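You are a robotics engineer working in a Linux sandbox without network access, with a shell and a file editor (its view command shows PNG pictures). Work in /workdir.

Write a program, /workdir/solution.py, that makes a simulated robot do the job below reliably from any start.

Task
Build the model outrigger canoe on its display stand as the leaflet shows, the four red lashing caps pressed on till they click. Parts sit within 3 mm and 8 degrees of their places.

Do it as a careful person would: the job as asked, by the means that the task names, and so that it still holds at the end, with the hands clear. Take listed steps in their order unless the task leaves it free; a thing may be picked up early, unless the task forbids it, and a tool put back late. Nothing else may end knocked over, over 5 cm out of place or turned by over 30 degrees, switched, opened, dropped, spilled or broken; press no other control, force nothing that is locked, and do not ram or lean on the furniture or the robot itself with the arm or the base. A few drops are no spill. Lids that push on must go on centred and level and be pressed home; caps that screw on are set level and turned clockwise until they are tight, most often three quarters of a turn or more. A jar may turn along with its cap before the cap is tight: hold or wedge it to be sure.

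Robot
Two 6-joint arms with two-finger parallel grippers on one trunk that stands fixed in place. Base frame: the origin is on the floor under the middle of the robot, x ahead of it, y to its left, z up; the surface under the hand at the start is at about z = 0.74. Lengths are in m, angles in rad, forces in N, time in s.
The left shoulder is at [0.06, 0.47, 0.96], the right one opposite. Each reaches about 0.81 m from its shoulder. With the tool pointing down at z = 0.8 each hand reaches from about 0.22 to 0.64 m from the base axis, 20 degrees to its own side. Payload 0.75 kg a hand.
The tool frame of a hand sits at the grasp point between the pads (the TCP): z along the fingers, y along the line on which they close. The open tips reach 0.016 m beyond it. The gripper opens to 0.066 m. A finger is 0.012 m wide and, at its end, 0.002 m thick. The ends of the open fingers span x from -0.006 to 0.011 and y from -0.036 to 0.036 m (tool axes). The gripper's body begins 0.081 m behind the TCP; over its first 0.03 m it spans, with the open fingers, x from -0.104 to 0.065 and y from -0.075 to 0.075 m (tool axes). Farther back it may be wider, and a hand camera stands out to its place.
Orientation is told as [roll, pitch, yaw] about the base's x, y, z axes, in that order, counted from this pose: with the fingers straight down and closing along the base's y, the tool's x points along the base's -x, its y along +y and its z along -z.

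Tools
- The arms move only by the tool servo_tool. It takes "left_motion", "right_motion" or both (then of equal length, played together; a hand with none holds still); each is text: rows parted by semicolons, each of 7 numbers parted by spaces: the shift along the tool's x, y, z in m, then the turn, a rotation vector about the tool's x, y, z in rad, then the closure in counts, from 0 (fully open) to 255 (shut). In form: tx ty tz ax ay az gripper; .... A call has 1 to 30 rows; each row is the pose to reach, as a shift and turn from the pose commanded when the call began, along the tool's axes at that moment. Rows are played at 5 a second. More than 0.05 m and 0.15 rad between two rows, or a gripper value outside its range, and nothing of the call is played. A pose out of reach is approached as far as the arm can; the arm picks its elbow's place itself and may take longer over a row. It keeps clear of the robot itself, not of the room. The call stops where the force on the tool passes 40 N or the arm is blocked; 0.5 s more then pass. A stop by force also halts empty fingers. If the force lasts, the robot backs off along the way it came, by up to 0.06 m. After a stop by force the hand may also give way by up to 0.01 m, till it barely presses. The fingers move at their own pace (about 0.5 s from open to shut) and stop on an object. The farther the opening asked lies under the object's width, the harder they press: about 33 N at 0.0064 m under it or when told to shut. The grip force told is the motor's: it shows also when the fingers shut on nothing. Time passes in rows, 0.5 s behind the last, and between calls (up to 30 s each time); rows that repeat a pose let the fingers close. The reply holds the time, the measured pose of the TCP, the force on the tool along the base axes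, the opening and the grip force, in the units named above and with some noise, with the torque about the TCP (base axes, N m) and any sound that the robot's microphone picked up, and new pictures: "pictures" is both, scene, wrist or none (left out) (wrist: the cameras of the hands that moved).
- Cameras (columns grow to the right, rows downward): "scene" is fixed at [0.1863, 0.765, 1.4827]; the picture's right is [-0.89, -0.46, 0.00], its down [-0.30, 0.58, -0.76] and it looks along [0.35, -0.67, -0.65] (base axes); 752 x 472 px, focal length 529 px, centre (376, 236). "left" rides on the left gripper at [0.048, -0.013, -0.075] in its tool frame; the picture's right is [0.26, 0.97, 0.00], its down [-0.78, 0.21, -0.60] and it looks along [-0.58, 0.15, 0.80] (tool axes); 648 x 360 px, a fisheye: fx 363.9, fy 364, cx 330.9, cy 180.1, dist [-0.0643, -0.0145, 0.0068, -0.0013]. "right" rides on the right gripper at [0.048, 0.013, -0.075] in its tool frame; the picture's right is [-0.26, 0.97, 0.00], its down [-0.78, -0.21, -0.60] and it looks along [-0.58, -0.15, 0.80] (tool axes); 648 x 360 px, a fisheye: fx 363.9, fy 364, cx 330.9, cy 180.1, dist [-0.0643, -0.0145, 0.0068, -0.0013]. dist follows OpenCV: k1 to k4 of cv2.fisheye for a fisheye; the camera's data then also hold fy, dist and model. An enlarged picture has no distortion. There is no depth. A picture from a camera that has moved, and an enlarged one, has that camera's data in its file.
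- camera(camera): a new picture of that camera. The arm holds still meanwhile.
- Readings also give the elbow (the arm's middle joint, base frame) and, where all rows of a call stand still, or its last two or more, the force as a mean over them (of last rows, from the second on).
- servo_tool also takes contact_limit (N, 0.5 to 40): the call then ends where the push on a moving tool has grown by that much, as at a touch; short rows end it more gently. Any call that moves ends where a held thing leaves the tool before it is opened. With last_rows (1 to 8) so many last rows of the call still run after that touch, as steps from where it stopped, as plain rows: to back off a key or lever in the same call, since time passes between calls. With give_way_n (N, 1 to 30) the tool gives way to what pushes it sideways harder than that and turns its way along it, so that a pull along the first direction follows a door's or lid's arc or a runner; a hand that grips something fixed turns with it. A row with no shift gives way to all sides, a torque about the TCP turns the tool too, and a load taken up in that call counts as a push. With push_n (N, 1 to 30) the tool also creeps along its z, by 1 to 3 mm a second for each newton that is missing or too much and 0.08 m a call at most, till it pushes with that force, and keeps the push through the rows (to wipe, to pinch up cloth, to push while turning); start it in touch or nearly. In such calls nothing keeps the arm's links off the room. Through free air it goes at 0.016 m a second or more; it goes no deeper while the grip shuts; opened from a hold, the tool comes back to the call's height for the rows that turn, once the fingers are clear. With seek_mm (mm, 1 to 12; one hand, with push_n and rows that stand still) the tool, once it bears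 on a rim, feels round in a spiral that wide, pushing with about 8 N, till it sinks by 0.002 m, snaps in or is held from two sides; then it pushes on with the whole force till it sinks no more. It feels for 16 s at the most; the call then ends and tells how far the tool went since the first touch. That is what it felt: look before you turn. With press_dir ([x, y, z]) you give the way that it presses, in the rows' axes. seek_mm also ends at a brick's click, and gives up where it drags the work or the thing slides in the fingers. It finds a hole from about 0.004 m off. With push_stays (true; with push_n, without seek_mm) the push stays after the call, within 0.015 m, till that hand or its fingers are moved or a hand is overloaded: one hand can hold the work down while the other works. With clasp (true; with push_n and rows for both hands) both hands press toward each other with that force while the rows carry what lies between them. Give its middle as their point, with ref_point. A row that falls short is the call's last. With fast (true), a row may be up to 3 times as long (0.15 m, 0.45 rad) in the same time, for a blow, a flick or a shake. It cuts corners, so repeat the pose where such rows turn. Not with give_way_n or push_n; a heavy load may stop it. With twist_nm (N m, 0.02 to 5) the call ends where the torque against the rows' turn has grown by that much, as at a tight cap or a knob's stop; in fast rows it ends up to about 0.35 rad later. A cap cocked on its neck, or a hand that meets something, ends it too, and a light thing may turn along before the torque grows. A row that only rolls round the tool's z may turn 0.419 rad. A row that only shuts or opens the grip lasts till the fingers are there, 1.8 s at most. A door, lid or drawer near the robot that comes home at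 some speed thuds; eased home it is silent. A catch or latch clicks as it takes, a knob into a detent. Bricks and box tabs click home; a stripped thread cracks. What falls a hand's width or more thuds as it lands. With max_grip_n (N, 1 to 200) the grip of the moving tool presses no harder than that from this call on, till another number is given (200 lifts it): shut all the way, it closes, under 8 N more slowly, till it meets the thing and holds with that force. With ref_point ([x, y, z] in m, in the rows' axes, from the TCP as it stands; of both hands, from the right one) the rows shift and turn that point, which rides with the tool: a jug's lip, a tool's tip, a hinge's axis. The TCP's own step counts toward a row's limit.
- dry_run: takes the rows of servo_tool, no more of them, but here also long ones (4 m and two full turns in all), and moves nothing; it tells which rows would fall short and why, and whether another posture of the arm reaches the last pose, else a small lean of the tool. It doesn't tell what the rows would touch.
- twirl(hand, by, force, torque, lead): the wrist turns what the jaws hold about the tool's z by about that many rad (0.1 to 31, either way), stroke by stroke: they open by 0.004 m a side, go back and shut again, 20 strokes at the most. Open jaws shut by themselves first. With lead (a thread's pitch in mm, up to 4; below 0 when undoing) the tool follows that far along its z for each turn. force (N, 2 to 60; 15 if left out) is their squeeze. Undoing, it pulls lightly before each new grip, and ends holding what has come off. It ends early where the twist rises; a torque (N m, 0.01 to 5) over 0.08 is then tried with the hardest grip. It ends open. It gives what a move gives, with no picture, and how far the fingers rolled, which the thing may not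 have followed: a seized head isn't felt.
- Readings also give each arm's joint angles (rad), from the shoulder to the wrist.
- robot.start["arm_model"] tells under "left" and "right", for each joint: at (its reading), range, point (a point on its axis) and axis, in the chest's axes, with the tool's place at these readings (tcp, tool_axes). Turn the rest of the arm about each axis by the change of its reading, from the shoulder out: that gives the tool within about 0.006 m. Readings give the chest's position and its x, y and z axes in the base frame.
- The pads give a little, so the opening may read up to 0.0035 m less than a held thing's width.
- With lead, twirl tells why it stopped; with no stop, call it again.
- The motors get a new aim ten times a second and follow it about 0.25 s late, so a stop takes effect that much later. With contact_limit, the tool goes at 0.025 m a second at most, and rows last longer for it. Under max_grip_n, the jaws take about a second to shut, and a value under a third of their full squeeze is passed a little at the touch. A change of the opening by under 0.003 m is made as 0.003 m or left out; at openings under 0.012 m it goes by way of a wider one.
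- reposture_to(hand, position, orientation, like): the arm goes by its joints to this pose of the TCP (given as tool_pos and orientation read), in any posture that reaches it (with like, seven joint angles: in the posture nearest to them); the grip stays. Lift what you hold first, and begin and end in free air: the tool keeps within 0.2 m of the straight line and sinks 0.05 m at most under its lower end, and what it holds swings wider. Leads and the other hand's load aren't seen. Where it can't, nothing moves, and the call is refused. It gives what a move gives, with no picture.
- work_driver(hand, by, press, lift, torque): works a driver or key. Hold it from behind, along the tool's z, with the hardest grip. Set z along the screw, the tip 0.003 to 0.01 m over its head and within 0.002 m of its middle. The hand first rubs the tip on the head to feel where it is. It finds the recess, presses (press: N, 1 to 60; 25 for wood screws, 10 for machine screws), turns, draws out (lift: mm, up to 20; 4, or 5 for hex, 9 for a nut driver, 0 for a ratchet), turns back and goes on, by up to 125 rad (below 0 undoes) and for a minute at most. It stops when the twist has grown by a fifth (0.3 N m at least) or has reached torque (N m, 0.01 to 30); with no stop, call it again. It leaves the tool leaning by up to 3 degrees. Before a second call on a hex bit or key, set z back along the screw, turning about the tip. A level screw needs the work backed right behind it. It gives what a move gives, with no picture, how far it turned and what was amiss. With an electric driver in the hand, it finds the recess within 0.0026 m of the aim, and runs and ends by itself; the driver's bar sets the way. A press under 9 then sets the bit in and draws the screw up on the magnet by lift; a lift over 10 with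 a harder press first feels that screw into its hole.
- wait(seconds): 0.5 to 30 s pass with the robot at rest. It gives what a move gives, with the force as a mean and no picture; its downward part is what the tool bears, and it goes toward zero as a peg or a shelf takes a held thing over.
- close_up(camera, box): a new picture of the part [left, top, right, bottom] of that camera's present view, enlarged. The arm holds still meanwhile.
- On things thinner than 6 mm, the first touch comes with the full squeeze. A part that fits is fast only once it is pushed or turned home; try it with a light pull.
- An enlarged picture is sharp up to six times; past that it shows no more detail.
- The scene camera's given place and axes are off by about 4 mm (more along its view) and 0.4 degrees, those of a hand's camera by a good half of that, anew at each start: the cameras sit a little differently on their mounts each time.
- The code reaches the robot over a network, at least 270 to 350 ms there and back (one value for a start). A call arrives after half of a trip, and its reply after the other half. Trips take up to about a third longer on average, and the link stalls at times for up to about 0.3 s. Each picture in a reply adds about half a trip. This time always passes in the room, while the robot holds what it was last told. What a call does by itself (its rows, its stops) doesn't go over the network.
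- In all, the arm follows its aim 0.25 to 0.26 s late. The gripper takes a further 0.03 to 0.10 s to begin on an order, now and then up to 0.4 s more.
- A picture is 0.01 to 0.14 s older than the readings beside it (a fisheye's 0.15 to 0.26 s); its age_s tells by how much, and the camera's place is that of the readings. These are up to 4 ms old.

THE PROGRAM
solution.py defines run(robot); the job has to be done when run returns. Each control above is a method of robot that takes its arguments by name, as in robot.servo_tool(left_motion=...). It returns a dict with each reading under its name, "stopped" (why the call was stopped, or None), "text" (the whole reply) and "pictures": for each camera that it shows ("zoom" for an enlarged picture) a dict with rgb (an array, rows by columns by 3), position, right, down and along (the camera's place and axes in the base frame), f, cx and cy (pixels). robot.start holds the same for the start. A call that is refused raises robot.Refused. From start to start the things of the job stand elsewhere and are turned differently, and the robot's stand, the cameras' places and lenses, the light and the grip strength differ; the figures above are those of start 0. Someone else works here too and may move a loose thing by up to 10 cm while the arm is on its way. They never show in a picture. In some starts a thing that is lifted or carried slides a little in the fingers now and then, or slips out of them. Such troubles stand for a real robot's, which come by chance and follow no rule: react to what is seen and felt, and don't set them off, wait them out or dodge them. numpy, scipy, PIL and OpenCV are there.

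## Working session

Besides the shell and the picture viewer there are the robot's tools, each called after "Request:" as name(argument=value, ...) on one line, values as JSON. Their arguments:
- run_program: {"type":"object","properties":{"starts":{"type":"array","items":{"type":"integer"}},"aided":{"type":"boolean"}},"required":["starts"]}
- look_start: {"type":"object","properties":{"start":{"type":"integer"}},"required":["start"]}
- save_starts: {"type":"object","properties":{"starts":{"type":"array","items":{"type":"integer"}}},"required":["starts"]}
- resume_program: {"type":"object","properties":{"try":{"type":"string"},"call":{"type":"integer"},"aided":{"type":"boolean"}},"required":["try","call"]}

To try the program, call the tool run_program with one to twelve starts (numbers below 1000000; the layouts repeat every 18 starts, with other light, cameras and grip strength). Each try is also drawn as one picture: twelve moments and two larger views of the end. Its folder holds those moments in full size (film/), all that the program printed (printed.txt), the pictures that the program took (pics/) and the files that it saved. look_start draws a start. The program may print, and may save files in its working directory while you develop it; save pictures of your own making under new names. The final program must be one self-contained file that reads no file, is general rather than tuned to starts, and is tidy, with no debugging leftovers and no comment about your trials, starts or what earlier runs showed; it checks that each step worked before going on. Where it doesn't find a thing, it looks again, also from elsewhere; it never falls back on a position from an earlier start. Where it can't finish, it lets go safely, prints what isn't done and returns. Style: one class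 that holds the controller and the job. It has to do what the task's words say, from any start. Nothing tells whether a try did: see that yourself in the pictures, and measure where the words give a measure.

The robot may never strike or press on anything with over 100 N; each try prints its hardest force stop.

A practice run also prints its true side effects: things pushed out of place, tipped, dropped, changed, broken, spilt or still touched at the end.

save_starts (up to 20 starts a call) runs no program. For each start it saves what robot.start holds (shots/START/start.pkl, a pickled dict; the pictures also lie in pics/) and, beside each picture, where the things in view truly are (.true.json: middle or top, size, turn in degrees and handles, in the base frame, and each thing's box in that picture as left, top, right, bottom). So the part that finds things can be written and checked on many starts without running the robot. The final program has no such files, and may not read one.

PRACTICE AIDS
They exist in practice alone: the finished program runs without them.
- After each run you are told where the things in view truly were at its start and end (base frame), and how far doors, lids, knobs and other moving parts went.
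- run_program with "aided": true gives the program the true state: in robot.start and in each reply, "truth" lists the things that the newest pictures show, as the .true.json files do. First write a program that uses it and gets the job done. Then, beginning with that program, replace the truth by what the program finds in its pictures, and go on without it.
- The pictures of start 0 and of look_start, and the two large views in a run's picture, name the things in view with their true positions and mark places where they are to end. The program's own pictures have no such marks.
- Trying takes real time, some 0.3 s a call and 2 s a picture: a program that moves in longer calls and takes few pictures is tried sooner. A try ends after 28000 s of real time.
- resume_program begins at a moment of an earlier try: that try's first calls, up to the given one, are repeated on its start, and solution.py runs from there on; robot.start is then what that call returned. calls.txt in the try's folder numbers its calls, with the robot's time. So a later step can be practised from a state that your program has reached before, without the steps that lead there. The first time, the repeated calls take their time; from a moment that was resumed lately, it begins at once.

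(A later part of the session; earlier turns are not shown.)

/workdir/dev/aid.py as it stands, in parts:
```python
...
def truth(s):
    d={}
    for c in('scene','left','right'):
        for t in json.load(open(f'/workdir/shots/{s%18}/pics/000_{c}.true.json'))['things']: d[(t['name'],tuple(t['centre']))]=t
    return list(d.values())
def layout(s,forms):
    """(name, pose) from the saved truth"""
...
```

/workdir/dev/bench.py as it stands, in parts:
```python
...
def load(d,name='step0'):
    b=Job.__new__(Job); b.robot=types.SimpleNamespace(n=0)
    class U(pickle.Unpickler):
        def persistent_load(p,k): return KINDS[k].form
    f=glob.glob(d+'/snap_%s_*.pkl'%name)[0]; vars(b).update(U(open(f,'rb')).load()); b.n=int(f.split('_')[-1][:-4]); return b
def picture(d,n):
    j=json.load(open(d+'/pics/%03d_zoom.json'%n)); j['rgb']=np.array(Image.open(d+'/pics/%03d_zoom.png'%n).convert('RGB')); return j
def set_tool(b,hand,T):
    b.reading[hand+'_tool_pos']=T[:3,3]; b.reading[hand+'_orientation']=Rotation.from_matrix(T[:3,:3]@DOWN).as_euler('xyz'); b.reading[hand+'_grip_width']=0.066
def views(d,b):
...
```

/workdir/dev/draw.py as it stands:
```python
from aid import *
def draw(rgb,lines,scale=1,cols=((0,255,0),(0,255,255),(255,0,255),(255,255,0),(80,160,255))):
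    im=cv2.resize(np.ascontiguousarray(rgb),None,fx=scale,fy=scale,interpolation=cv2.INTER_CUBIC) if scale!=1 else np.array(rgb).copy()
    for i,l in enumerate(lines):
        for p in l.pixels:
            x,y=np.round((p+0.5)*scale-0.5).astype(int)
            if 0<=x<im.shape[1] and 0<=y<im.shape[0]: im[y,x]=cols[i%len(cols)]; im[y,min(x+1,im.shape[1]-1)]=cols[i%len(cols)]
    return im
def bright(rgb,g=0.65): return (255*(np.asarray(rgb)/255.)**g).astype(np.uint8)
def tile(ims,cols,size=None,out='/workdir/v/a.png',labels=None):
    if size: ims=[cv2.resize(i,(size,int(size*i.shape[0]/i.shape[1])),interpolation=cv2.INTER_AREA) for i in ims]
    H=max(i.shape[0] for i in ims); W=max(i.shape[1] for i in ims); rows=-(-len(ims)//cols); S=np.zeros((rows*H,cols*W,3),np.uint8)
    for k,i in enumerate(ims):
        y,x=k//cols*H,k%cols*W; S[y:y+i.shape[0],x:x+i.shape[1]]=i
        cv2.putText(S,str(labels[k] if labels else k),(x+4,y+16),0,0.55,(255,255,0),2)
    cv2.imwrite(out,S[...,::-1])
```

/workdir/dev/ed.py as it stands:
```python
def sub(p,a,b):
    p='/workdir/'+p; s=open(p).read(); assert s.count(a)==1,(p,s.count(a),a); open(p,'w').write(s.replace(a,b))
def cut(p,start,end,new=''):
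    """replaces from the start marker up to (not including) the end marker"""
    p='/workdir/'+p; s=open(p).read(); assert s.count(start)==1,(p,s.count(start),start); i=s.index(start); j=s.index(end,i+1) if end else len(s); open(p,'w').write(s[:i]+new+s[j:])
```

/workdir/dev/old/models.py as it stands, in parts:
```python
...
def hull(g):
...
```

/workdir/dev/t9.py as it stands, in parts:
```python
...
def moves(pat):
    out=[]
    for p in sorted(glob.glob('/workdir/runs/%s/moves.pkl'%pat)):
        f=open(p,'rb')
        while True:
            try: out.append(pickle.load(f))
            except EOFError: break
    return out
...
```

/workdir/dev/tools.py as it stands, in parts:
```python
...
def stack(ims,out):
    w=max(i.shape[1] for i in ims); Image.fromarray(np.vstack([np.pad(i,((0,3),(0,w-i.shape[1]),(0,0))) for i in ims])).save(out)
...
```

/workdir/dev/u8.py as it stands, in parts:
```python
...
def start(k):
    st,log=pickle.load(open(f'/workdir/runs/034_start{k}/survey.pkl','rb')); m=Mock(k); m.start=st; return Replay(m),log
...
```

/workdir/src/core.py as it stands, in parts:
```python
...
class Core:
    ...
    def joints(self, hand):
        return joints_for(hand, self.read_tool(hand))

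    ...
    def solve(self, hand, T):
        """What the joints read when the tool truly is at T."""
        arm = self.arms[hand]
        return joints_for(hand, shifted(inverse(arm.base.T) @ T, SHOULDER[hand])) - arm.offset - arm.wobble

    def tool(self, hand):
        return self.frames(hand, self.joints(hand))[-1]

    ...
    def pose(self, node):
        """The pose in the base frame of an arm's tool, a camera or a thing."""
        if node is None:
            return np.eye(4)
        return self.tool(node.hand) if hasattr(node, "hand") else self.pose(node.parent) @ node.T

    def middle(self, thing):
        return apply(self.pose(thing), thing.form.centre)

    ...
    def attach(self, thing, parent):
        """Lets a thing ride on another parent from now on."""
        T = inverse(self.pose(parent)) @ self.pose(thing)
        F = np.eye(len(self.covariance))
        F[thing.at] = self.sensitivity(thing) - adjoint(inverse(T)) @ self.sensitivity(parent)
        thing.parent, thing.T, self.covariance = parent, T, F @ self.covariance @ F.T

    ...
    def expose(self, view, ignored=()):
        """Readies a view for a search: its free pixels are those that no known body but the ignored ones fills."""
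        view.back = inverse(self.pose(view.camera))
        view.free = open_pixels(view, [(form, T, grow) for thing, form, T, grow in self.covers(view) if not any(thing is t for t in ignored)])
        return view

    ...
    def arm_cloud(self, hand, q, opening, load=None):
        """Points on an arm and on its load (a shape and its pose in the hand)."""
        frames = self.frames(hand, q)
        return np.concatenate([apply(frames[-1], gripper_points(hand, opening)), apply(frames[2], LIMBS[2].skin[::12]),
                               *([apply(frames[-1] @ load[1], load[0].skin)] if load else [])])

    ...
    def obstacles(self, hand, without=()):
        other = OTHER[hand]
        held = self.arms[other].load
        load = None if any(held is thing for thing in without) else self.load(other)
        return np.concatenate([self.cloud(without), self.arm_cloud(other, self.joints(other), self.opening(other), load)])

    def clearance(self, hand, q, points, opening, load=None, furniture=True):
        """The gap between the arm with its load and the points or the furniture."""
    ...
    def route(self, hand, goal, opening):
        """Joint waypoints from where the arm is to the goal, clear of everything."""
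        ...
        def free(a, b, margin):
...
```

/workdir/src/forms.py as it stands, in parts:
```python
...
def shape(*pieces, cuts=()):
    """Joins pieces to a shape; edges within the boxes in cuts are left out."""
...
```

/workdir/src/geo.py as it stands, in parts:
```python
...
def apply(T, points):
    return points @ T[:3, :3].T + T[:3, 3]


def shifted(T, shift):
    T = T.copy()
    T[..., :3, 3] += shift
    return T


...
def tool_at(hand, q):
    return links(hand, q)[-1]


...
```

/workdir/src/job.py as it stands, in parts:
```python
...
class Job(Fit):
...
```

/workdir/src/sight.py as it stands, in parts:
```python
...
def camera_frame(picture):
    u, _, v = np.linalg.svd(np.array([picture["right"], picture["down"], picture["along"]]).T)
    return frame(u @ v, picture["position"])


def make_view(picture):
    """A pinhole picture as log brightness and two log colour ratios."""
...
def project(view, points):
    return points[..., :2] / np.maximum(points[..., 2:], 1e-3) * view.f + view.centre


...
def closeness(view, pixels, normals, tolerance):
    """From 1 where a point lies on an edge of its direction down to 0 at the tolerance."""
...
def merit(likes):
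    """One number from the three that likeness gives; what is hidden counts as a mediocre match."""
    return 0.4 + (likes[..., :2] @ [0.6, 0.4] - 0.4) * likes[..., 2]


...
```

```bash
cd /workdir/runs; ls 037_start23/pics | sed -n 5,14p | tr '\n' ' '; ls 037_start23/pics | wc -l; grep -c close_up 037_start23/calls.txt; head -9 037_start23/calls.txt | cut -c1-140; ls 037_start23/o | grep w | head -3;  ls 037_start20/pics | wc -l; grep -c close_up 037_start20/calls.txt; du -sh /workdir/runs; df -h /workdir | tail -1
```

```text
000_scene.json 000_scene.png 010_zoom.json 010_zoom.png 011_zoom.json 011_zoom.png 012_zoom.json 012_zoom.png 013_zoom.json 013_zoom.png 200
97
1 1.1 s reposture_to
2 2.3 s reposture_to
3 6.0 s servo_tool
4 13.1 s servo_tool
5 14.3 s servo_tool
6 18.8 s servo_tool
7 19.3 s close_up
8 20.4 s close_up
9 21.5 s close_up
w0007.jpg
w0014.jpg
w0018.jpg
818
406
3.1G	/workdir/runs
/dev/vda        252G  4.9G   77G   6% /
```

```bash
cd /workdir/dev; python - <<'E'
from ed import *
sub('dev/bench.py','''    j=json.load(open(d+'/pics/%03d_zoom.json'%n)); j['rgb']=np.array(Image.open(d+'/pics/%03d_zoom.png'%n).convert('RGB')); return j''',
'''    calls=[int(l.split()[0]) for l in open(d+'/calls.txt') if 'close_up' in l]; fs=sorted(glob.glob(d+'/pics/*_zoom.json'),key=lambda f:int(f.split('/')[-1].split('_')[0]))
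    f=fs[calls.index(n)]; j=json.load(open(f)); j['rgb']=np.array(Image.open(f[:-4]+'png').convert('RGB')); return j''')
E
export OMP_NUM_THREADS=1 OPENBLAS_NUM_THREADS=1; time python bench.py; cat > bench2.py <<'E'
from bench import *
o=pickle.load(open('bench.pkl','rb'))
for n in dict.fromkeys(KIT):
    r=[x for x in o if x['kind']==n and x['like'][2]>0.7]; L=np.array([x['like'] for x in r])
    ok=(merit(L)>0.6)&(L[:,1]>0.5)
    per={}
    for x,k in zip(r,ok): per.setdefault((x['k'],x['i']),[]).append(k)
    print('%-12s'%n,len(r),'edge',np.percentile(L[:,0],[10,50]),'tone',np.percentile(L[:,1],[10,25,50]),'pass %.2f'%ok.mean(),'never',sum(not any(p) for p in per.values()),'of',len(per))
for x in o:
    if x['missing']: print(x['k'],x['n'],x['like'],np.median(x['col'][SKIN],0),np.median(x['col'][AROUND],0))
E
python bench2.py
```

```text
stand        71 edge [0.67 0.74] tone [0.821 0.903 0.929] pass 0.94 never 0 of 12
hull         44 edge [0.723 0.801] tone [0.547 0.629 0.728] pass 0.91 never 0 of 12
float        59 edge [0.685 0.757] tone [0.699 0.758 0.812] pass 1.00 never 0 of 12
post_rack    47 edge [0.569 0.698] tone [0.559 0.626 0.761] pass 0.74 never 0 of 11
sail_rack    39 edge [0.617 0.746] tone [0.633 0.666 0.71 ] pass 0.90 never 0 of 11
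paddle_rack  60 edge [0.585 0.769] tone [0.613 0.718 0.805] pass 0.90 never 0 of 12
large_sail   13 edge [0.78  0.832] tone [0.629 0.662 0.752] pass 1.00 never 0 of 10
small_sail   26 edge [0.628 0.818] tone [0.604 0.661 0.732] pass 0.96 never 0 of 11
stern        42 edge [0.662 0.769] tone [0.722 0.751 0.78 ] pass 1.00 never 0 of 10
paddle       90 edge [0.515 0.614] tone [0.806 0.849 0.898] pass 0.98 never 0 of 22
platform     50 edge [0.813 0.887] tone [0.906 0.928 0.954] pass 1.00 never 0 of 12
boom         132 edge [0.799 0.861] tone [0.724 0.923 0.951] pass 0.95 never 0 of 24
rail         46 edge [0.579 0.733] tone [0.628 0.734 0.862] pass 0.89 never 0 of 9
prow         50 edge [0.508 0.708] tone [0.255 0.43  0.585] pass 0.50 never 2 of 12
drum         47 edge [0.558 0.842] tone [0.353 0.516 0.654] pass 0.79 never 0 of 12
tiki         67 edge [0.556 0.696] tone [0.459 0.565 0.678] pass 0.75 never 1 of 12
seat         201 edge [0.628 0.774] tone [0.42  0.632 0.768] pass 0.83 never 0 of 35
cap          258 edge [0.681 0.759] tone [0.846 0.905 0.946] pass 0.98 never 0 of 48
12 6 [0.744 0.366 0.844] [-0.116  0.036 -0.022] [ 0.018 -0.005 -0.027]
12 25 [0.766 0.43  1.   ] [-0.135 -0.006 -0.099] [-0.099 -0.009 -0.047]
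12 89 [0.706 0.298 1.   ] [ 0.079 -0.073 -0.158] [ 0.02  -0.03  -0.058]
12 121 [0.795 0.507 1.   ] [-0.033 -0.036 -0.145] [-0.013 -0.017 -0.044]
19 11 [0.592 0.591 1.   ] [-0.547  0.15   0.197] [-0.178  0.04   0.05 ]
19 16 [0.75  0.723 1.   ] [-0.482  0.159  0.169] [-0.144  0.028  0.043]
19 21 [0.711 0.732 1.   ] [-0.52   0.167  0.222] [-0.012  0.033  0.043]
19 70 [0.83  0.372 0.656] [-0.168 -0.008 -0.105] [ 0.034 -0.035 -0.005]
19 90 [0.574 0.634 1.   ] [-0.454  0.153  0.186] [-0.154  0.041  0.06 ]
19 108 [0.654 0.572 0.578] [-0.437  0.114  0.094] [-0.325  0.002  0.024]
19 116 [0.682 0.826 1.   ] [-0.334  0.145  0.147] [-0.022  0.008  0.038]
23 14 [0.51  0.543 0.781] [-0.529  0.15   0.287] [-0.466  0.04   0.061]
23 18 [0.461 0.342 1.   ] [ 0.066 -0.041  0.143] [ 0.11  -0.048  0.122]
23 31 [0.536 0.636 1.   ] [-0.453  0.069  0.074] [-0.201  0.005  0.013]
23 76 [0.457 0.498 1.   ] [-0.429  0.151  0.258] [-0.301  0.136  0.253]
23 84 [0.61  0.43  0.812] [-0.606  0.09   0.158] [-0.382  0.005  0.014]
23 107 [0.596 0.581 1.   ] [-0.563  0.127  0.221] [-0.434  0.009  0.009]
23 121 [0.221 0.264 0.703] [ 0.133 -0.07   0.142] [ 0.136 -0.07   0.142]
23 123 [0.686 0.497 0.938] [-0.522  0.135  0.179] [-0.39   0.019  0.017]
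30 26 [0.678 0.439 1.   ] [-0.155 -0.019 -0.101] [-0.048 -0.019 -0.044]
30 81 [0.651 0.928 0.578] [-0.322  0.093  0.088] [-0.021 -0.006 -0.022]
30 109 [0.486 0.246 1.   ] [-0.01  -0.092 -0.189] [-0.046 -0.026 -0.063]
real	1m0.769s
user	0m56.956s
sys	0m2.674s
```

```bash
cd /workdir/dev; cat > t21.py <<'E'
from bench import *
ims=[];lab=[]
for k,ns in ((23,(14,31,76,84,107,123)),(30,(26,81,109)),(19,(11,16,21))):
    d='/workdir/runs/037_start%d'%k; b=load(d); W=[W for n,W in layout(k,lambda n:KINDS[n].form) if n=='prow'][0]; c=apply(W,KINDS['prow'].form.centre); print(k,c,W[2,:3])
    for v in views(d,b):
        if v.n in ns:
            x,y=project(v,apply(v.back,c)); ims.append(cv2.resize(cv2.getRectSubPix(bright(v.rgb),(160,160),(float(x),float(y))),(320,320))); lab.append('%d %d'%(k,v.n))
tile(ims,6,260,'/workdir/v/a.png',lab)
E
python t21.py
```

```text
23 [0.671 0.48  0.746] [0. 1. 0.]
30 [0.295 0.324 0.746] [0. 1. 0.]
19 [0.563 0.315 0.763] [0.326 0.    0.946]
```

View /workdir/v/a.png

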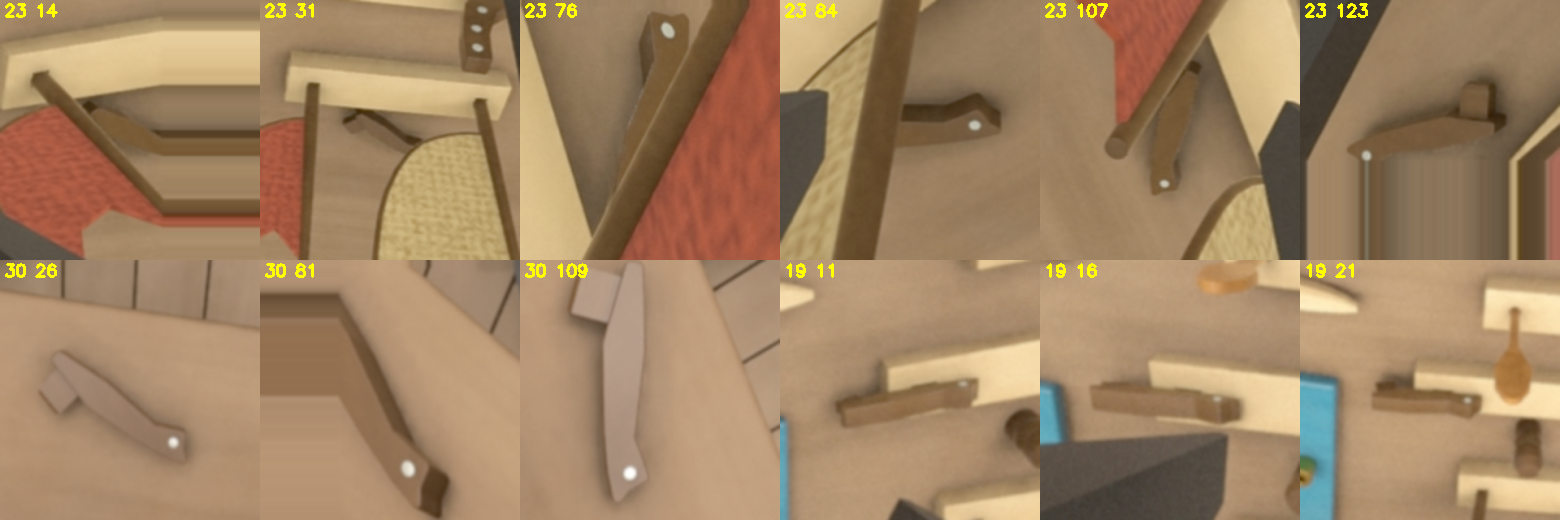

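```bash
cd /workdir/dev; python - <<'E'
from bench import *
for k in range(18):
    T=truth(k); row=[]
    for t in T:
        n=NAMES.get(t['name'])
        if n in('prow','stern','drum','tiki','platform','large_sail') or n and t['tilt']>5: row.append('%s(%d,%d,%d t%d%s)'%(n[:4],*np.array(t['centre'])*1e3,t['tilt'],' y%d'%t['yaw'] if n=='prow' else ''))
    print(k,' '.join(sorted(set(row))))
E
```

```text
0 drum(367,380,755 t0) larg(610,393,873 t3) plat(652,-534,749 t0) prow(384,266,746 t90 y66) ster(510,412,791 t2) tiki(460,272,764 t0)
1 drum(403,512,755 t0) larg(660,443,873 t3) plat(662,-444,749 t0) prow(563,315,763 t19 y-90) ster(560,462,791 t2) tiki(604,391,764 t0)
2 drum(684,310,755 t0) larg(610,443,873 t3) plat(519,-486,749 t0) prow(336,328,746 t90 y-85) ster(510,462,791 t2) tiki(596,230,764 t0)
3 drum(305,268,755 t0) larg(610,493,873 t3) plat(614,-370,753 t10) prow(551,402,746 t90 y-114) ster(510,512,791 t2) tiki(380,562,764 t0)
4 drum(305,273,755 t0) larg(560,443,873 t3) plat(531,-435,753 t4) prow(515,229,746 t90 y158) ster(460,462,791 t2) tiki(430,246,764 t0)
5 drum(346,466,755 t0) larg(610,493,873 t3) plat(598,-302,756 t0) prow(671,480,746 t90 y-141) ster(510,512,791 t2) tiki(479,386,764 t0)
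6 drum(560,305,755 t0) larg(510,393,873 t3) plat(557,-461,754 t13) prow(396,520,746 t90 y170) ster(410,412,791 t2) tiki(431,226,764 t0)
7 drum(322,366,755 t0) larg(560,393,873 t3) plat(492,-456,749 t0) prow(259,121,746 t90 y95) ster(460,412,791 t2) tiki(504,455,764 t0)
8 drum(645,224,755 t0) larg(610,393,873 t3) plat(574,-472,751 t1) prow(555,184,746 t90 y-5) ster(510,412,791 t2) tiki(411,247,764 t0)
9 drum(435,518,755 t0) larg(660,443,873 t3) plat(666,-415,754 t3) prow(424,334,746 t90 y166) ster(560,462,791 t2) tiki(606,417,764 t0)
10 drum(361,508,755 t0) larg(560,443,873 t3) plat(468,-375,756 t4) prow(287,521,746 t90 y170) ster(460,462,791 t2) tiki(498,270,764 t0)
11 drum(441,214,755 t0) larg(560,443,873 t3) plat(564,-373,756 t0) prow(401,548,746 t90 y-113) ster(460,462,791 t2) tiki(583,205,764 t0)
12 drum(370,198,755 t0) larg(560,343,873 t3) plat(512,-439,756 t0) prow(295,324,746 t90 y-134) ster(460,362,791 t2) tiki(268,18,764 t0)
13 drum(266,76,755 t0) larg(560,443,873 t3) plat(538,-277,749 t0) prow(323,529,746 t90 y-163) ster(460,462,791 t2) tiki(501,231,764 t0)
14 drum(410,261,755 t0) larg(560,443,873 t3) plat(556,-340,756 t0) prow(532,574,746 t90 y-29) ster(460,462,791 t2) tiki(674,332,764 t0)
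15 drum(676,353,755 t0) larg(560,393,873 t3) plat(579,-491,749 t0) prow(655,81,746 t90 y-145) ster(460,412,791 t2) tiki(397,438,764 t0)
16 drum(498,346,755 t0) larg(560,293,873 t3) plat(562,-502,756 t0) prow(671,-157,746 t90 y87) ster(460,312,791 t2) tiki(302,176,764 t0)
17 drum(507,282,755 t0) larg(560,443,873 t3) plat(508,-436,751 t1) prow(293,427,746 t90 y-124) ster(460,462,791 t2) tiki(644,429,764 t0)
```

```bash
cd /workdir/dev; cat > bench3.py <<'E'
from bench import *
o=pickle.load(open('bench.pkl','rb'))
for n in ('prow','tiki','seat','drum','rail'):
    r=[x for x in o if x['kind']==n and x['like'][2]>0.7 and x['like'][0]>0.65 and x['like'][1]<0.5]
    print(n,len(r))
    for x in r[:9]: print('  ',x['k'],x['n'],x['like'],np.median(x['col'][SKIN],0),np.median(x['col'][AROUND],0))
E
python bench3.py; grep -n -A5 -E "def (drum|seat)_shape" ../src/shapes.py | cut -c1-180
```

```text
prow 11
   0 13 [0.688 0.181 1.   ] [-0.122 -0.008 -0.076] [-0.162 -0.009 -0.03 ]
   0 21 [0.788 0.256 1.   ] [-0.133 -0.016 -0.085] [-0.142 -0.016 -0.039]
   12 6 [0.744 0.366 0.844] [-0.116  0.036 -0.022] [ 0.018 -0.005 -0.027]
   12 25 [0.766 0.43  1.   ] [-0.135 -0.006 -0.099] [-0.099 -0.009 -0.047]
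   12 89 [0.706 0.298 1.   ] [ 0.079 -0.073 -0.158] [ 0.02  -0.03  -0.058]
   18 13 [0.743 0.153 1.   ] [-0.166  0.019 -0.048] [-0.175 -0.004 -0.023]
   18 22 [0.779 0.242 0.953] [-0.14  -0.006 -0.084] [-0.178 -0.011 -0.035]
   20 156 [0.686 0.447 1.   ] [-0.221  0.024 -0.022] [-0.025 -0.026 -0.047]
   23 123 [0.686 0.497 0.938] [-0.522  0.135  0.179] [-0.39   0.019  0.017]
tiki 9
   12 6 [0.863 0.288 1.   ] [-0.105 -0.021 -0.079] [-0.054 -0.038 -0.076]
   12 29 [0.859 0.402 1.   ] [-0.316  0.035 -0.014] [ 0.004 -0.029 -0.047]
   12 119 [0.704 0.293 1.   ] [-0.116 -0.02  -0.019] [-0.19  -0.062 -0.126]
   19 16 [0.668 0.416 1.   ] [-0.854  0.151  0.179] [-0.366  0.042  0.012]
   19 70 [0.77  0.494 1.   ] [-0.808  0.128  0.16 ] [-0.346  0.026  0.002]
   19 75 [0.842 0.488 1.   ] [-0.956  0.163  0.196] [-0.281  0.043  0.019]
   20 126 [0.783 0.    1.   ] [-0.765  0.91   0.813] [-0.236  0.845  0.723]
   20 205 [0.763 0.    1.   ] [-0.618  0.786  0.725] [-0.068  0.713  0.644]
   30 7 [0.904 0.308 1.   ] [-0.029 -0.049 -0.116] [-0.02  -0.036 -0.068]
seat 19
   12 44 [0.792 0.489 0.875] [ 0.455 -0.186 -0.062] [-0.3    0.013  0.006]
   12 44 [ 0.928 -0.019  1.   ] [ 0.496 -0.267 -0.108] [-0.049 -0.013 -0.045]
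   12 81 [0.68  0.049 0.766] [-0.356  0.081  0.165] [-0.123  0.02   0.004]
   12 95 [0.721 0.493 0.969] [-0.011  0.002  0.062] [-0.038  0.015  0.009]
   12 98 [0.793 0.333 0.891] [-0.063  0.007  0.085] [-0.044  0.014  0.   ]
   12 106 [0.771 0.442 1.   ] [ 0.52  -0.217 -0.056] [-0.308  0.    -0.021]
   19 39 [0.772 0.412 1.   ] [ 0.412 -0.191 -0.088] [-0.136  0.014 -0.023]
   19 43 [0.662 0.279 1.   ] [ 0.176 -0.102 -0.004] [-0.08   0.018 -0.002]
   20 188 [0.672 0.127 0.719] [-0.109  0.016  0.108] [0.023 0.038 0.056]
drum 4
   12 121 [0.823 0.472 1.   ] [ 0.571 -0.229 -0.259] [-0.102  0.017 -0.014]
   20 126 [0.751 0.026 1.   ] [-0.047  0.793  0.657] [-0.168  0.869  0.766]
   20 205 [0.714 0.086 0.922] [0.059 0.631 0.586] [-0.152  0.732  0.674]
   29 14 [0.861 0.474 1.   ] [ 0.622 -0.201 -0.199] [-0.109 -0.005 -0.018]
rail 0
38:def seat_shape():
39-    half, length, key, step, top = 7.0, 26.0, 14.1, 9.2, 21.5
40-    return shape(box(-half, half, -length, length, step, top, "pale"), box(-half, half, -key, key, 0, step, "pale"))
41-
42-
43-def boom_shape():
--
70:def drum_shape():
71-    radius, band, top = 12.4, 26, 29.4
72-    return shape(lathe(0, 0, [(12.2, 0), (9.8, 6.2), (11.8, 11.6), (radius, band)], "rust"), lathe(0, 0, [(radius, band), (radius, top)], "white"))
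73-
74-
75-def tenon():
```

```bash
cd /workdir/dev; cat > bench4.py <<'E'
from bench import *
o=[x for x in pickle.load(open('bench.pkl','rb')) if x['like'][0]>0.68 and x['like'][2]>0.7]
o=[x for x in o if abs(np.median(x['col'][AROUND],0)[1])<0.3]
names=list(TONES)
def fit(C):
    keep=np.ones(len(C),bool)
    for _ in range(6):
        m=np.median(C[keep],0); D=C-m; k=(D[keep,:1]*D[keep]).sum(0)/(D[keep,0]**2).sum(); k[0]=0; R=D-D[:,:1]*k; sd=1.48*np.median(np.abs(R[keep]),0); keep=(np.abs(R/sd)<3.2).all(1)
    return m,k[1:],sd,R[keep].std(0),keep.mean()
for t,name in enumerate(names):
    for kinds in ([None]+([[k] for k in dict.fromkeys(KIT)] if name in('dark','pale') else [])):
        C=[x['col'][SKIN][(x['tone'][SKIN]==t)&x['free'][SKIN]] if t else x['col'][AROUND][x['free'][AROUND]] for x in o if kinds is None or x['kind'] in kinds]
        C=np.concatenate(C)
        if len(C)>300: print('%-7s %-14s'%(name,kinds),len(C),*[np.round(a,2) for a in fit(C)])
E
python bench4.py
```

```text
table   None           23368 [-0.14  0.01 -0.  ] [-0. -0.] [0.14 0.02 0.03] [0.15 0.02 0.03] 0.94
blue    None           1682 [-0.05 -1.36 -1.  ] [1.14 0.56] [0.07 0.13 0.07] [0.08 0.13 0.07] 0.85
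dark    None           4499 [-0.51  0.09  0.13] [-0.2  -0.31] [0.28 0.05 0.09] [0.29 0.05 0.08] 0.96
dark    ['small_sail'] 326 [-0.71  0.15  0.24] [-0.12 -0.26] [0.14 0.04 0.03] [0.16 0.04 0.03] 0.59
dark    ['stern']      1240 [-0.59  0.09  0.15] [-0.26 -0.38] [0.18 0.05 0.08] [0.18 0.05 0.09] 0.95
dark    ['prow']       1254 [-0.36  0.08  0.09] [-0.18 -0.32] [0.27 0.07 0.11] [0.27 0.05 0.08] 1.0
dark    ['tiki']       1356 [-0.6   0.1   0.13] [-0.2  -0.32] [0.3  0.05 0.08] [0.32 0.05 0.08] 0.99
orange  None           5182 [-0.01  0.26  0.45] [-0.25 -0.55] [0.11 0.04 0.1 ] [0.12 0.04 0.09] 0.8
pale    None           13560 [ 0.41 -0.09  0.03] [-0.13 -0.14] [0.12 0.02 0.03] [0.14 0.02 0.03] 0.77
pale    ['float']      1988 [ 0.3  -0.06  0.05] [-0.13 -0.11] [0.27 0.02 0.03] [0.23 0.02 0.03] 0.94
pale    ['post_rack']  1140 [ 0.42 -0.08  0.04] [-0.05 -0.04] [0.06 0.01 0.02] [0.07 0.01 0.02] 0.64
pale    ['sail_rack']  1204 [ 0.28 -0.07  0.06] [-0.13 -0.07] [0.18 0.01 0.03] [0.19 0.01 0.02] 0.88
pale    ['paddle_rack'] 1753 [ 0.42 -0.09  0.02] [-0.12 -0.16] [0.08 0.01 0.02] [0.08 0.01 0.02] 0.7
pale    ['rail']       1167 [ 0.28 -0.07  0.05] [-0.11 -0.1 ] [0.09 0.01 0.03] [0.09 0.01 0.03] 0.84
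pale    ['seat']       6206 [ 0.48 -0.1   0.01] [-0.05 -0.09] [0.06 0.01 0.02] [0.07 0.01 0.02] 0.63
red     None           9745 [-0.24  1.12  0.23] [-0.1  -0.03] [0.07 0.02 0.02] [0.08 0.02 0.02] 0.59
rust    None           2485 [-0.13  0.24  0.06] [-0.2  -0.28] [0.29 0.32 0.14] [0.36 0.23 0.14] 0.97
white   None           522 [ 0.64 -0.26 -0.26] [-0.06  0.06] [0.06 0.03 0.04] [0.06 0.04 0.05] 0.86
yellow  None           1880 [ 0.18 -0.06  0.34] [-0.12 -0.3 ] [0.11 0.01 0.06] [0.12 0.01 0.07] 0.91
beige   None           399 [ 0.05 -0.04  0.16] [-0.19 -0.14] [0.11 0.01 0.02] [0.12 0.01 0.02] 0.99
```

```bash
cd /workdir/dev; grep -n -A22 "^def closeness" ../src/sight.py; cat > t22.py <<'E'
from bench import *
for k in range(18):
    s=pickle.load(open('/workdir/shots/%d/start.pkl'%k,'rb')); b=Job(types.SimpleNamespace(start=s)); P=s['pictures']['scene']
    P=dict(P); P['rgb']=cv2.resize(np.array(P['rgb']),None,fx=1.5,fy=1.5,interpolation=cv2.INTER_CUBIC); P['f']*=1.5; P['cx']*=1.5; P['cy']*=1.5
    v=make_view(P); v.camera=Record(parent=None,T=camera_frame(P)); b.expose(v)
    ys=np.linspace(-0.5,0.5,100); xs=np.arange(0.15,0.43,0.002); sl=np.linspace(-0.03,0.03,13)
    pts=np.stack(np.broadcast_arrays(xs[:,None,None]+sl[:,None]*ys,ys,TABLE),-1); px=project(v,apply(v.back,pts.reshape(-1,3))).reshape(*pts.shape[:3],2)
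    nrm=np.gradient(px,axis=2)[...,::-1]*[-1,1]; x,y=np.moveaxis(np.clip(px+.5,0,v.size-1).astype(int),-1,0); fr=v.free[y,x]
    c=closeness(v,px,nrm,2.5); sc=((c*fr).sum(-1)/(fr.sum(-1)+10)); m=sc.max(1)
    peaks=[(round(xs[i],3),round(m[i],2)) for i in range(len(xs)) if m[i]==m[max(0,i-4):i+5].max() and m[i]>0.3]
    print(k,[t['centre'][0]-0.31 for t in truth(k) if 'beige' in t['name']][:1],[(float(a),float(c)) for a,c in peaks[-5:]])
E
python t22.py
```

```text
116:def closeness(view, pixels, normals, tolerance):
117-    """From 1 where a point lies on an edge of its direction down to 0 at the tolerance."""
118-    direction = np.round(np.arctan2(normals[..., 1], normals[..., 0]) * DIRECTIONS / np.pi).astype(int) % DIRECTIONS
119-    at = np.round(pixels).astype(int)
120-    held = np.clip(at, 0, view.size - 1)
121-    near = 1 - (edge_distances(view)[direction, held[..., 1], held[..., 0]] / tolerance) ** 2
122-    return np.where((at == held).all(-1), np.maximum(near, 0), 0.15)
123-
124-
125-def hunt(view, pixels, normals, motion, covariance, budget=8000):
126-    """Searches, from coarse to fine, for the change that lays pixels + motion @ change on edges."""
127-    some = thinned(np.arange(len(pixels)), 160)
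128-    pixels, normals, motion = pixels[some], normals[some], motion[some]
129-    variance, axes = np.linalg.eigh(covariance)
130-    basis = axes * np.sqrt(np.maximum(variance, 0))
131-    across = np.einsum("ni,nij->nj", normals, motion) @ basis
132-    variance, axes = np.linalg.eigh(across.T @ across / len(pixels))
133-    basis, reach = basis @ axes[:, :-9:-1], np.sqrt(np.maximum(variance[:-9:-1], 1e-9))
134-    if reach[0] < 1.2:
135-        return np.zeros(len(basis))
136-    moves, step = (motion @ basis).astype(np.float32), 2.0
137-    while np.prod(2 * np.floor(3 * reach / step + 0.3) + 1) > budget:
138-        step *= 1.1
0 [0.3] [(0.184, 0.75), (0.304, 0.69)]
1 [0.35000000000000003] [(0.218, 0.85), (0.352, 0.87)]
2 [0.3] [(0.186, 0.71), (0.304, 0.73), (0.354, 0.33), (0.4, 0.31)]
3 [0.3] [(0.182, 0.83), (0.3, 0.75), (0.42, 0.34)]
4 [0.25000000000000006] [(0.166, 0.8), (0.244, 0.72), (0.37, 0.33), (0.384, 0.32), (0.426, 0.34)]
5 [0.3] [(0.156, 0.38), (0.17, 0.73), (0.302, 0.73)]
6 [0.2] [(0.206, 0.84), (0.264, 0.37), (0.318, 0.44)]
7 [0.25000000000000006] [(0.178, 0.79), (0.25, 0.77)]
8 [0.3] [(0.154, 0.81), (0.168, 0.74), (0.298, 0.7)]
9 [0.35000000000000003] [(0.19, 0.55), (0.346, 0.85), (0.4, 0.34)]
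10 [0.25000000000000006] [(0.186, 0.85), (0.262, 0.68)]
11 [0.25000000000000006] [(0.182, 0.82), (0.256, 0.66)]
12 [0.25000000000000006] [(0.222, 0.81), (0.244, 0.83)]
13 [0.25000000000000006] [(0.174, 0.72), (0.248, 0.79)]
14 [0.25000000000000006] [(0.156, 0.85), (0.17, 0.83), (0.252, 0.76), (0.392, 0.35)]
15 [0.25000000000000006] [(0.186, 0.76), (0.24, 0.86)]
16 [0.25000000000000006] [(0.194, 0.54), (0.244, 0.73), (0.276, 0.34), (0.326, 0.38), (0.354, 0.34)]
17 [0.25000000000000006] [(0.19, 0.75), (0.254, 0.74)]
```

```bash
cd /workdir/dev; cat > t23.py <<'E'
from bench import *
b=load('/workdir/runs/037_start19','step1'); h='left'; q=np.array([0.636,0.612,1.715,0.891,0.68,1.39]); goal=np.array([0.276,-0.587,2.072,-0.035,1.665,1.783])
set_tool(b,h,tool_at(h,q)); b.reading['left_grip_width']=0.046; hull=b.the('hull'); hull.T=shifted(hull.T,Z*0.035); b.attach(hull,b.arms[h]); b.arms[h].load=hull
import pickle as pk
f=open('/workdir/runs/037_start19/moves.pkl','rb'); ms=[]
try:
    while 1: ms.append(pk.load(f))
except EOFError: pass
set_tool(b,'right',tool_at('right',[m for m in ms if m['hand']=='right' and m['n']<=197][-1]['q']))
print(b.tool(h)[:3,3],b.tool('right')[:3,3],b.middle(hull))
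for t in b.things:
    if t.found and t is not hull:
        g=b.clearance(h,q,apply(b.pose(t),t.form.skin),0.046,b.load(h),False)
        if g<0.029: print(t.kind,g)
print('arm',b.clearance(h,q,b.arm_cloud('right',b.joints('right'),0.066),0.046,b.load(h),False),'furn',b.clearance(h,q,np.zeros((0,3)),0.046,b.load(h)))
for dz in (0.02,0.04,0.1): print(dz,b.clearance(h,b.solve(h,shifted(b.tool(h),Z*dz)),b.obstacles(h),0.046,b.load(h)))
t=time.time()
try: print(np.array(b.route(h,goal,0.046)))
except Setback as e: print(e)
print(time.time()-t)
E
python t23.py; cd ../runs; sed -n 98,118p 037_start28/log.txt | cut -c1-170; sed -n 196,207p 037_start20/log.txt | cut -c1-170; sed -n 156,167p 037_start23/log.txt | cut -c1-170
```

```text
[0.414 0.095 0.803] [ 0.4   -0.039  0.848] [0.414 0.064 0.805]
arm 0.003903522750343731 furn 0.03
0.02 -0.003471178568853303
0.04 -0.011130729226314619
0.1 -0.019965267191718834
no free way for the left hand
0.5313670635223389
[107 167s]   insp [0.76 0.63] [0.75 0.7 ] rel [-0.5 -0.3 -0.4 -0.5  0.   0.1]
[107 167s] ----- 2 hull
[107 167s] clear 0.77 0.02
[107 167s] park cap
[107 167s] plan 0.00 right [ 0.  0. 10.] [ 0.  0. -1.] None
[109 174s]   sighted cap [0.709]
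[111 176s]   sighted cap [0.706 0.746 0.818]
[113 180s] grip cap right 13.8 15.6
[117 190s]   sighted cap [0.771]
[122 199s]   sighted cap [0.82]
[122 199s] clear 0.04 0.02
[122 199s] plan 0.43 left [ 0.  0. 25.] [ 0.208  0.    -0.978] None
[125 211s]   sighted hull [0.803]
[127 213s]   sighted hull [0.795 0.802 0.764]
[129 217s] grip hull left 46.7 45.5
   !! 130 servo_tool {'stopped in row 6 (left hand)': 'the held thing left the tool; the commanded pose is now the measured one', 'stopped': 'stopped in row 6 (left hand)
[130 220s] SETBACK the left hand was stopped: stopped in row 6 (left hand): the held thing left the tool; the commanded pose is now the measured one
[134 233s] search [308. 125. 748.]
[135 233s] known [nan]
[136 236s] search [367.   3. 748.]
[137 236s] known [0.699   nan   nan   nan]
[245 554s]   try prow [0.828 0.941 0.812]
[246 554s] confirm prow [np.float64(0.74), np.float64(0.7)] [345. 324. 746.]
[246 554s] MISSING ['sail_rack', 'large_sail', 'small_sail']
[246 554s] ----- 1 float
[246 554s] plan 0.89 left [0. 0. 9.] [ 0.407  0.    -0.914] None
[248 560s]   sighted float [0.816]
[250 563s]   sighted float [0.807 0.821 0.788]
[252 567s] grip float left 19.6 20.6
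   !! 253 servo_tool {'stopped in row 5 (left hand)': 'the held thing left the tool; the commanded pose is now the measured one', 'stopped': 'stopped in row 5 (left hand)
[253 569s] SETBACK the left hand was stopped: stopped in row 5 (left hand): the held thing left the tool; the commanded pose is now the measured one
[255 573s] search [439.  81. 748.]
[256 573s] known [0.724 0.74  0.762]
[192 405s] ----- 2 hull
[192 405s] clear 8.71 0.01
[192 405s] park cap
[192 405s] plan 0.78 left [ 0.  0. 10.] [ 0.588  0.    -0.809] None
[195 415s]   sighted cap [0.654]
[197 418s]   sighted cap [0.661 0.852 0.733]
[199 422s] grip cap left 13.7 15.6
[203 437s]   sighted cap [0.393]
[204 437s]   REGAIN cap [0.662] [ -5.701  -0.308   7.264  26.65  560.231  -3.781]
   !! 207 servo_tool {'stopped in row 4 (left hand)': 'the force on the tool passed its limit at 40 N (the readings are from after the stop); the commanded pose is now th
[207 450s] SETBACK the left hand was stopped: stopped in row 4 (left hand): the force on the tool passed its limit at 40 N (the readings are from after the stop); the com
[207 450s] SETBACK no place to put the cap down
```

```bash
cd /workdir/dev; sed -n 556,594p ../runs/037_start20/log.txt | cut -c1-130; python - <<'E'
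from devkit import *
import glob
fs=['23/o/0197','23/o/0203','23/o/0204']+[f[23:-4] for f in sorted(glob.glob('/workdir/runs/037_start20/o/[01]*.jpg')) if 985<int(f[-8:-4])<1040][-9:]
tile([cv2.imread('/workdir/runs/037_start'+f+'.jpg')[...,::-1] for f in fs],6,270,'/workdir/v/a.png',fs)
E
```

```text
[998 1692s]   press right 7.5 [ 0.9 -1.3  1.4] [9.3, 12.3, 15.1]
[999 1694s]   press left 15 [ 1.7 -5.   1.6] [11.4, -9.6, 19.6]
[1001 1696s]   press left 4.8 [ 0.9 -4.4  2.6] [2.6, -1.5, 9.2]
[1002 1698s]   press right 6 [ 0.6 -1.4  1.5] [-12.8, -12.6, 6.8]
[1003 1699s]   press right 9 [ 0.6 -1.5  1.5] [-6.5, -4.7, 11.7]
[1004 1701s]   press right 12 [ 0.7 -1.6  1.5] [-4.7, -4.0, 14.8]
[1005 1702s]   press left 7.5 [ 1.2 -5.   2.5] [11.7, -9.1, 13.1]
[1006 1704s]   press right 15 [ 0.6 -1.6  1.4] [1.3, 1.5, 19.2]
[1007 1705s]   press right 18 [ 0.6 -1.7  1.4] [-1.2, -0.2, 21.3]
[1008 1707s]   press right 21 [ 0.6 -1.8  1.3] [9.6, 11.1, 27.0]
[1009 1708s]   press left 10.2 [ 1.1 -4.7  2.4] [5.7, -4.7, 13.5]
[1010 1709s]   press right 24 [ 0.4 -1.9  1.4] [6.3, 7.3, 26.8]
   !! 1011 servo_tool {'stopped in row 3 (right hand)': 'the force on the tool passed its limit at 40 N (the readings are from aft
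[1017 1720s] SETBACK the right hand was stopped: stopped in row 3 (right hand): the force on the tool passed its limit at 40 N (th
[1020 1732s] [0.796 0.807 0.485 0.274]
[1022 1734s] [0.795 0.802 0.445 0.217]
[1025 1742s] [0.807 0.819 0.188 0.433]
[1027 1744s] [0.751 0.819 0.19  0.555]
[1035 1757s]   trimmed 6 [-7.   6.   0.   0.3 -0.2  0. ] 99.3
[1038 1761s]   trimmed 3 [-0.8  0.2  0.   0.2 -0.2  0.2] 31.4
[1041 1765s]   press right 4.8 [ 2.1 -2.1 14.1] [10.2, 9.0, 1.0]
[1047 1774s] SETBACK the right hand slid off its cap
[1050 1784s] [0.748 0.839 0.458 0.227]
[1052 1787s] [0.685 0.837 0.451 0.216]
[1055 1792s] [0.833 0.818 0.195 0.53 ]
[1057 1794s] [0.822 0.814 0.172 0.619]
[1065 1806s]   trimmed 6 [-6.9  5.6  0.   0.3  0.1  0. ] 90.5
[1067 1809s]   trimmed 2 [-0.6  0.5  0.   0.3 -0.2  0.1] 23.1
[1070 1813s]   press right 4.8 [ 0.2 -3.3  8.3] [10.7, 10.1, 2.3]
[1076 1823s] SETBACK the right hand slid off its cap
[1078 1824s] [0.753 0.838 0.46  0.213]
[1080 1826s] [0.7   0.818 0.474 0.232]
[1083 1830s] [0.808 0.83  0.173 0.522]
[1085 1833s] [0.762 0.818 0.183 0.664]
[1093 1845s]   trimmed 6 [-4.3  4.2  0.   0.2  0.1  0. ] 77.8
[1100 1855s]   trimmed 6 [-1.   0.5  0.   0.2 -0.2  0.4] 27.2
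[1103 1859s]   press right 4.8 [-1.2 -2.5  9.8] [-2.8, -4.8, 1.0]
[1109 1868s] SETBACK the right hand slid off its cap
[1109 1868s] Traceback (most recent call last):
```

View /workdir/v/a.png

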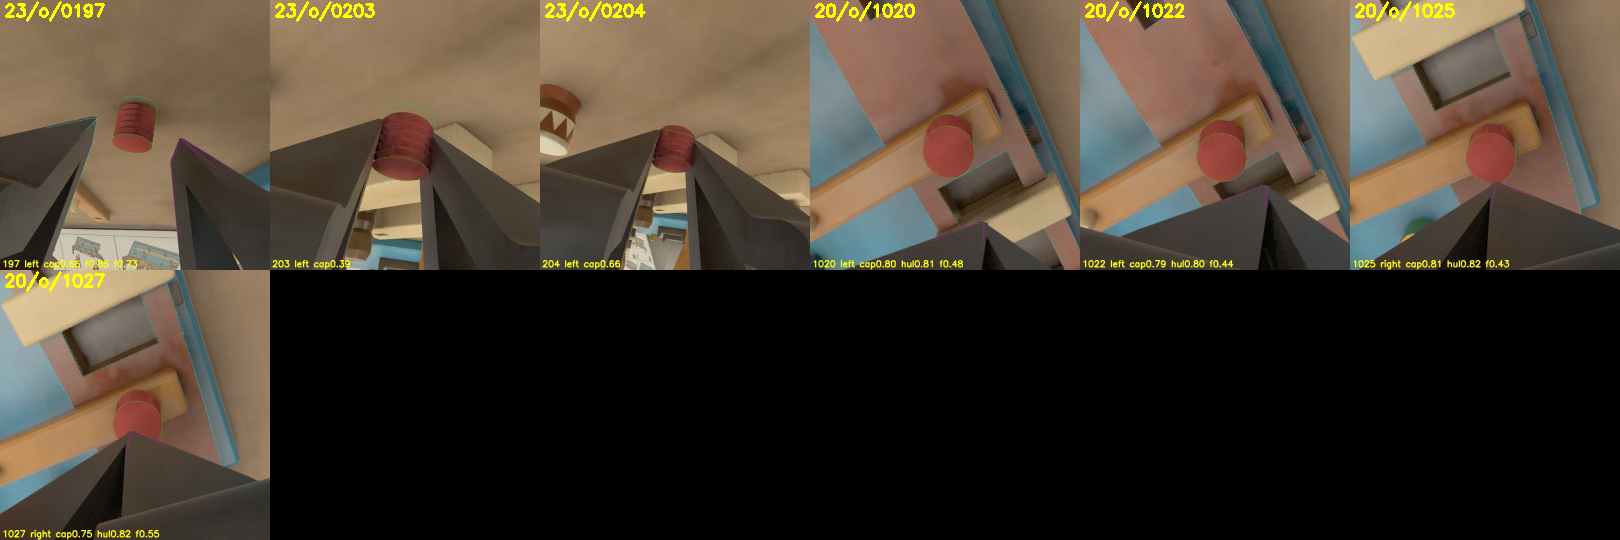

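```bash
cd /workdir/dev; for s in 18 28 30 20 29; do echo "== $s"; grep -A1 -E "snap" ../runs/037_start$s/log.txt | grep -E "press|down|wiggle" | cut -c1-90; done; grep -n "like" exp3.py | head -3; sed -n 536,556p ../runs/037_start20/log.txt | cut -c1-120; python - <<'E'
from bench import *
ims=[]
for k,n,c in ((29,612,(370,415)),(29,641,(330,390)),(23,203,(325,350)),(22,558,(290,340)),(20,1027,(330,350))):
    p=picture('/workdir/runs/037_start%d'%k,n); ims.append(cv2.resize(cv2.getRectSubPix(bright(p['rgb']),(230,230),c),(320,320),interpolation=cv2.INTER_CUBIC))
tile(ims,5,320,'/workdir/v/a.png',['']*5)
E
```

```text
== 18
[473 817s]   press left 9 [ 0.  -0.6  1.6] [0.2, 0.1, 14.6]
[476 822s]   press right 6 [ 0.7 -0.   1.3] [-8.8, -9.2, 7.2]
[574 1010s]   press right 7.5 [-0.7  1.1  2.4] [5.5, 8.9, 14.2]
[575 1011s]   press left 15 [0.8 0.5 0.3] [-0.9, 0.4, 15.9]
== 28
[576 993s]   press left 18 [-0.  -1.2  1.2] [3.9, -2.0, 20.3]
[581 1000s]   press right 12 [0.5 0.2 1.7] [5.5, 6.0, 16.3]
[769 1317s]   press left 12 [ 0.5 -2.2  1.2] [5.9, -7.4, 17.1]
[781 1335s]   press right 27 [ 1.1 -0.8  1.5] [4.4, 8.0, 27.5]
== 30
[785 1348s]   press left 9 [ 0.4 -0.   1.1] [1.8, -2.2, 14.4]
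[791 1356s]   press left 7.5 [ 0.8 -0.2  1.1] [-1.7, 1.8, 13.0]
[846 1448s]   down -1.6 [-0.5  1.4  1.2  0.   0.   0.1] [4.6, 3.3, 14.4]
[955 1623s]   press left 21 [ 1.5 -1.   2.4] [6.5, -12.2, 25.6]
== 20
[998 1692s]   press right 7.5 [ 0.9 -1.3  1.4] [9.3, 12.3, 15.1]
== 29
[545 1013s]   press left 18 [ 1.8 -0.3  1.6] [3.7, -7.2, 23.4]
[551 1022s]   press left 7.5 [ 1.8 -0.5  1.5] [1.6, -3.2, 16.1]
[940 1606s] plan 1.78 right [ 0.  0. 10.] [ 0.743  0.    -0.669] None
[945 1615s]   insp [0.52 0.8 ] [0.65 0.79] rel [ 2.1 -1.1 22.6 -0.5  0.2  0.1]
[949 1619s]   insp [0.38 0.83] [0.62 0.81] rel [ 1.  -0.1 13.3 -0.7 -0.2 -0. ]
[951 1619s]   REGAIN cap [0.836 0.334] [ -1.553   0.277  -0.991  46.084 103.056 -25.458]
[958 1632s]   trimmed 6 [ 1.1  0.7  0.   0.6 -0.9 -0.5] 5.0
[959 1633s]   down 6.4 [ 0.6  0.   6.4 -0.8 -0.4  0.6] [-5.2, -7.6, 6.4]
[960 1635s]   down 2.4 [ 0.3 -0.5  0.2 -0.1 -0.1  0.1] [0.0, -0.2, 4.7]
[962 1635s]   insp [0.55 0.84] [0.77 0.81] rel [ 0.3 -0.1  0.1 -0.6 -0.1  0.2]
[966 1641s]   insp [0.79 0.81] [0.83 0.79] rel [ 0.1 -0.1 -0.3  0.4  0.1 -0.3]
[969 1650s] [0.813 0.724 0.536 0.251]
[971 1652s] [0.625 0.72  0.504 0.238]
[974 1659s] [0.796 0.79  0.195 0.593]
[976 1661s] [0.705 0.81  0.205 0.641]
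[984 1673s]   trimmed 6 [-1.5  2.3  0.   0.3  0.2  0.4] 4.8
[991 1683s]   trimmed 6 [-0.2  3.2  0.   0.4 -0.5  0.5] 9.5
[994 1686s]   press right 4.8 [ 1.  -1.3  2.4] [-4.8, -4.4, 9.0]
[995 1688s]   press left 6 [ 1.8 -5.2  2.1] [11.1, -9.6, 12.2]
[996 1689s]   press left 9 [ 1.7 -5.   2. ] [8.2, -6.1, 13.8]
[997 1691s]   press left 12 [ 1.8 -5.   1.8] [4.8, -3.7, 14.0]
   !! 998 servo_tool {'heard': 'snap'}
[998 1692s]   press right 7.5 [ 0.9 -1.3  1.4] [9.3, 12.3, 15.1]
```

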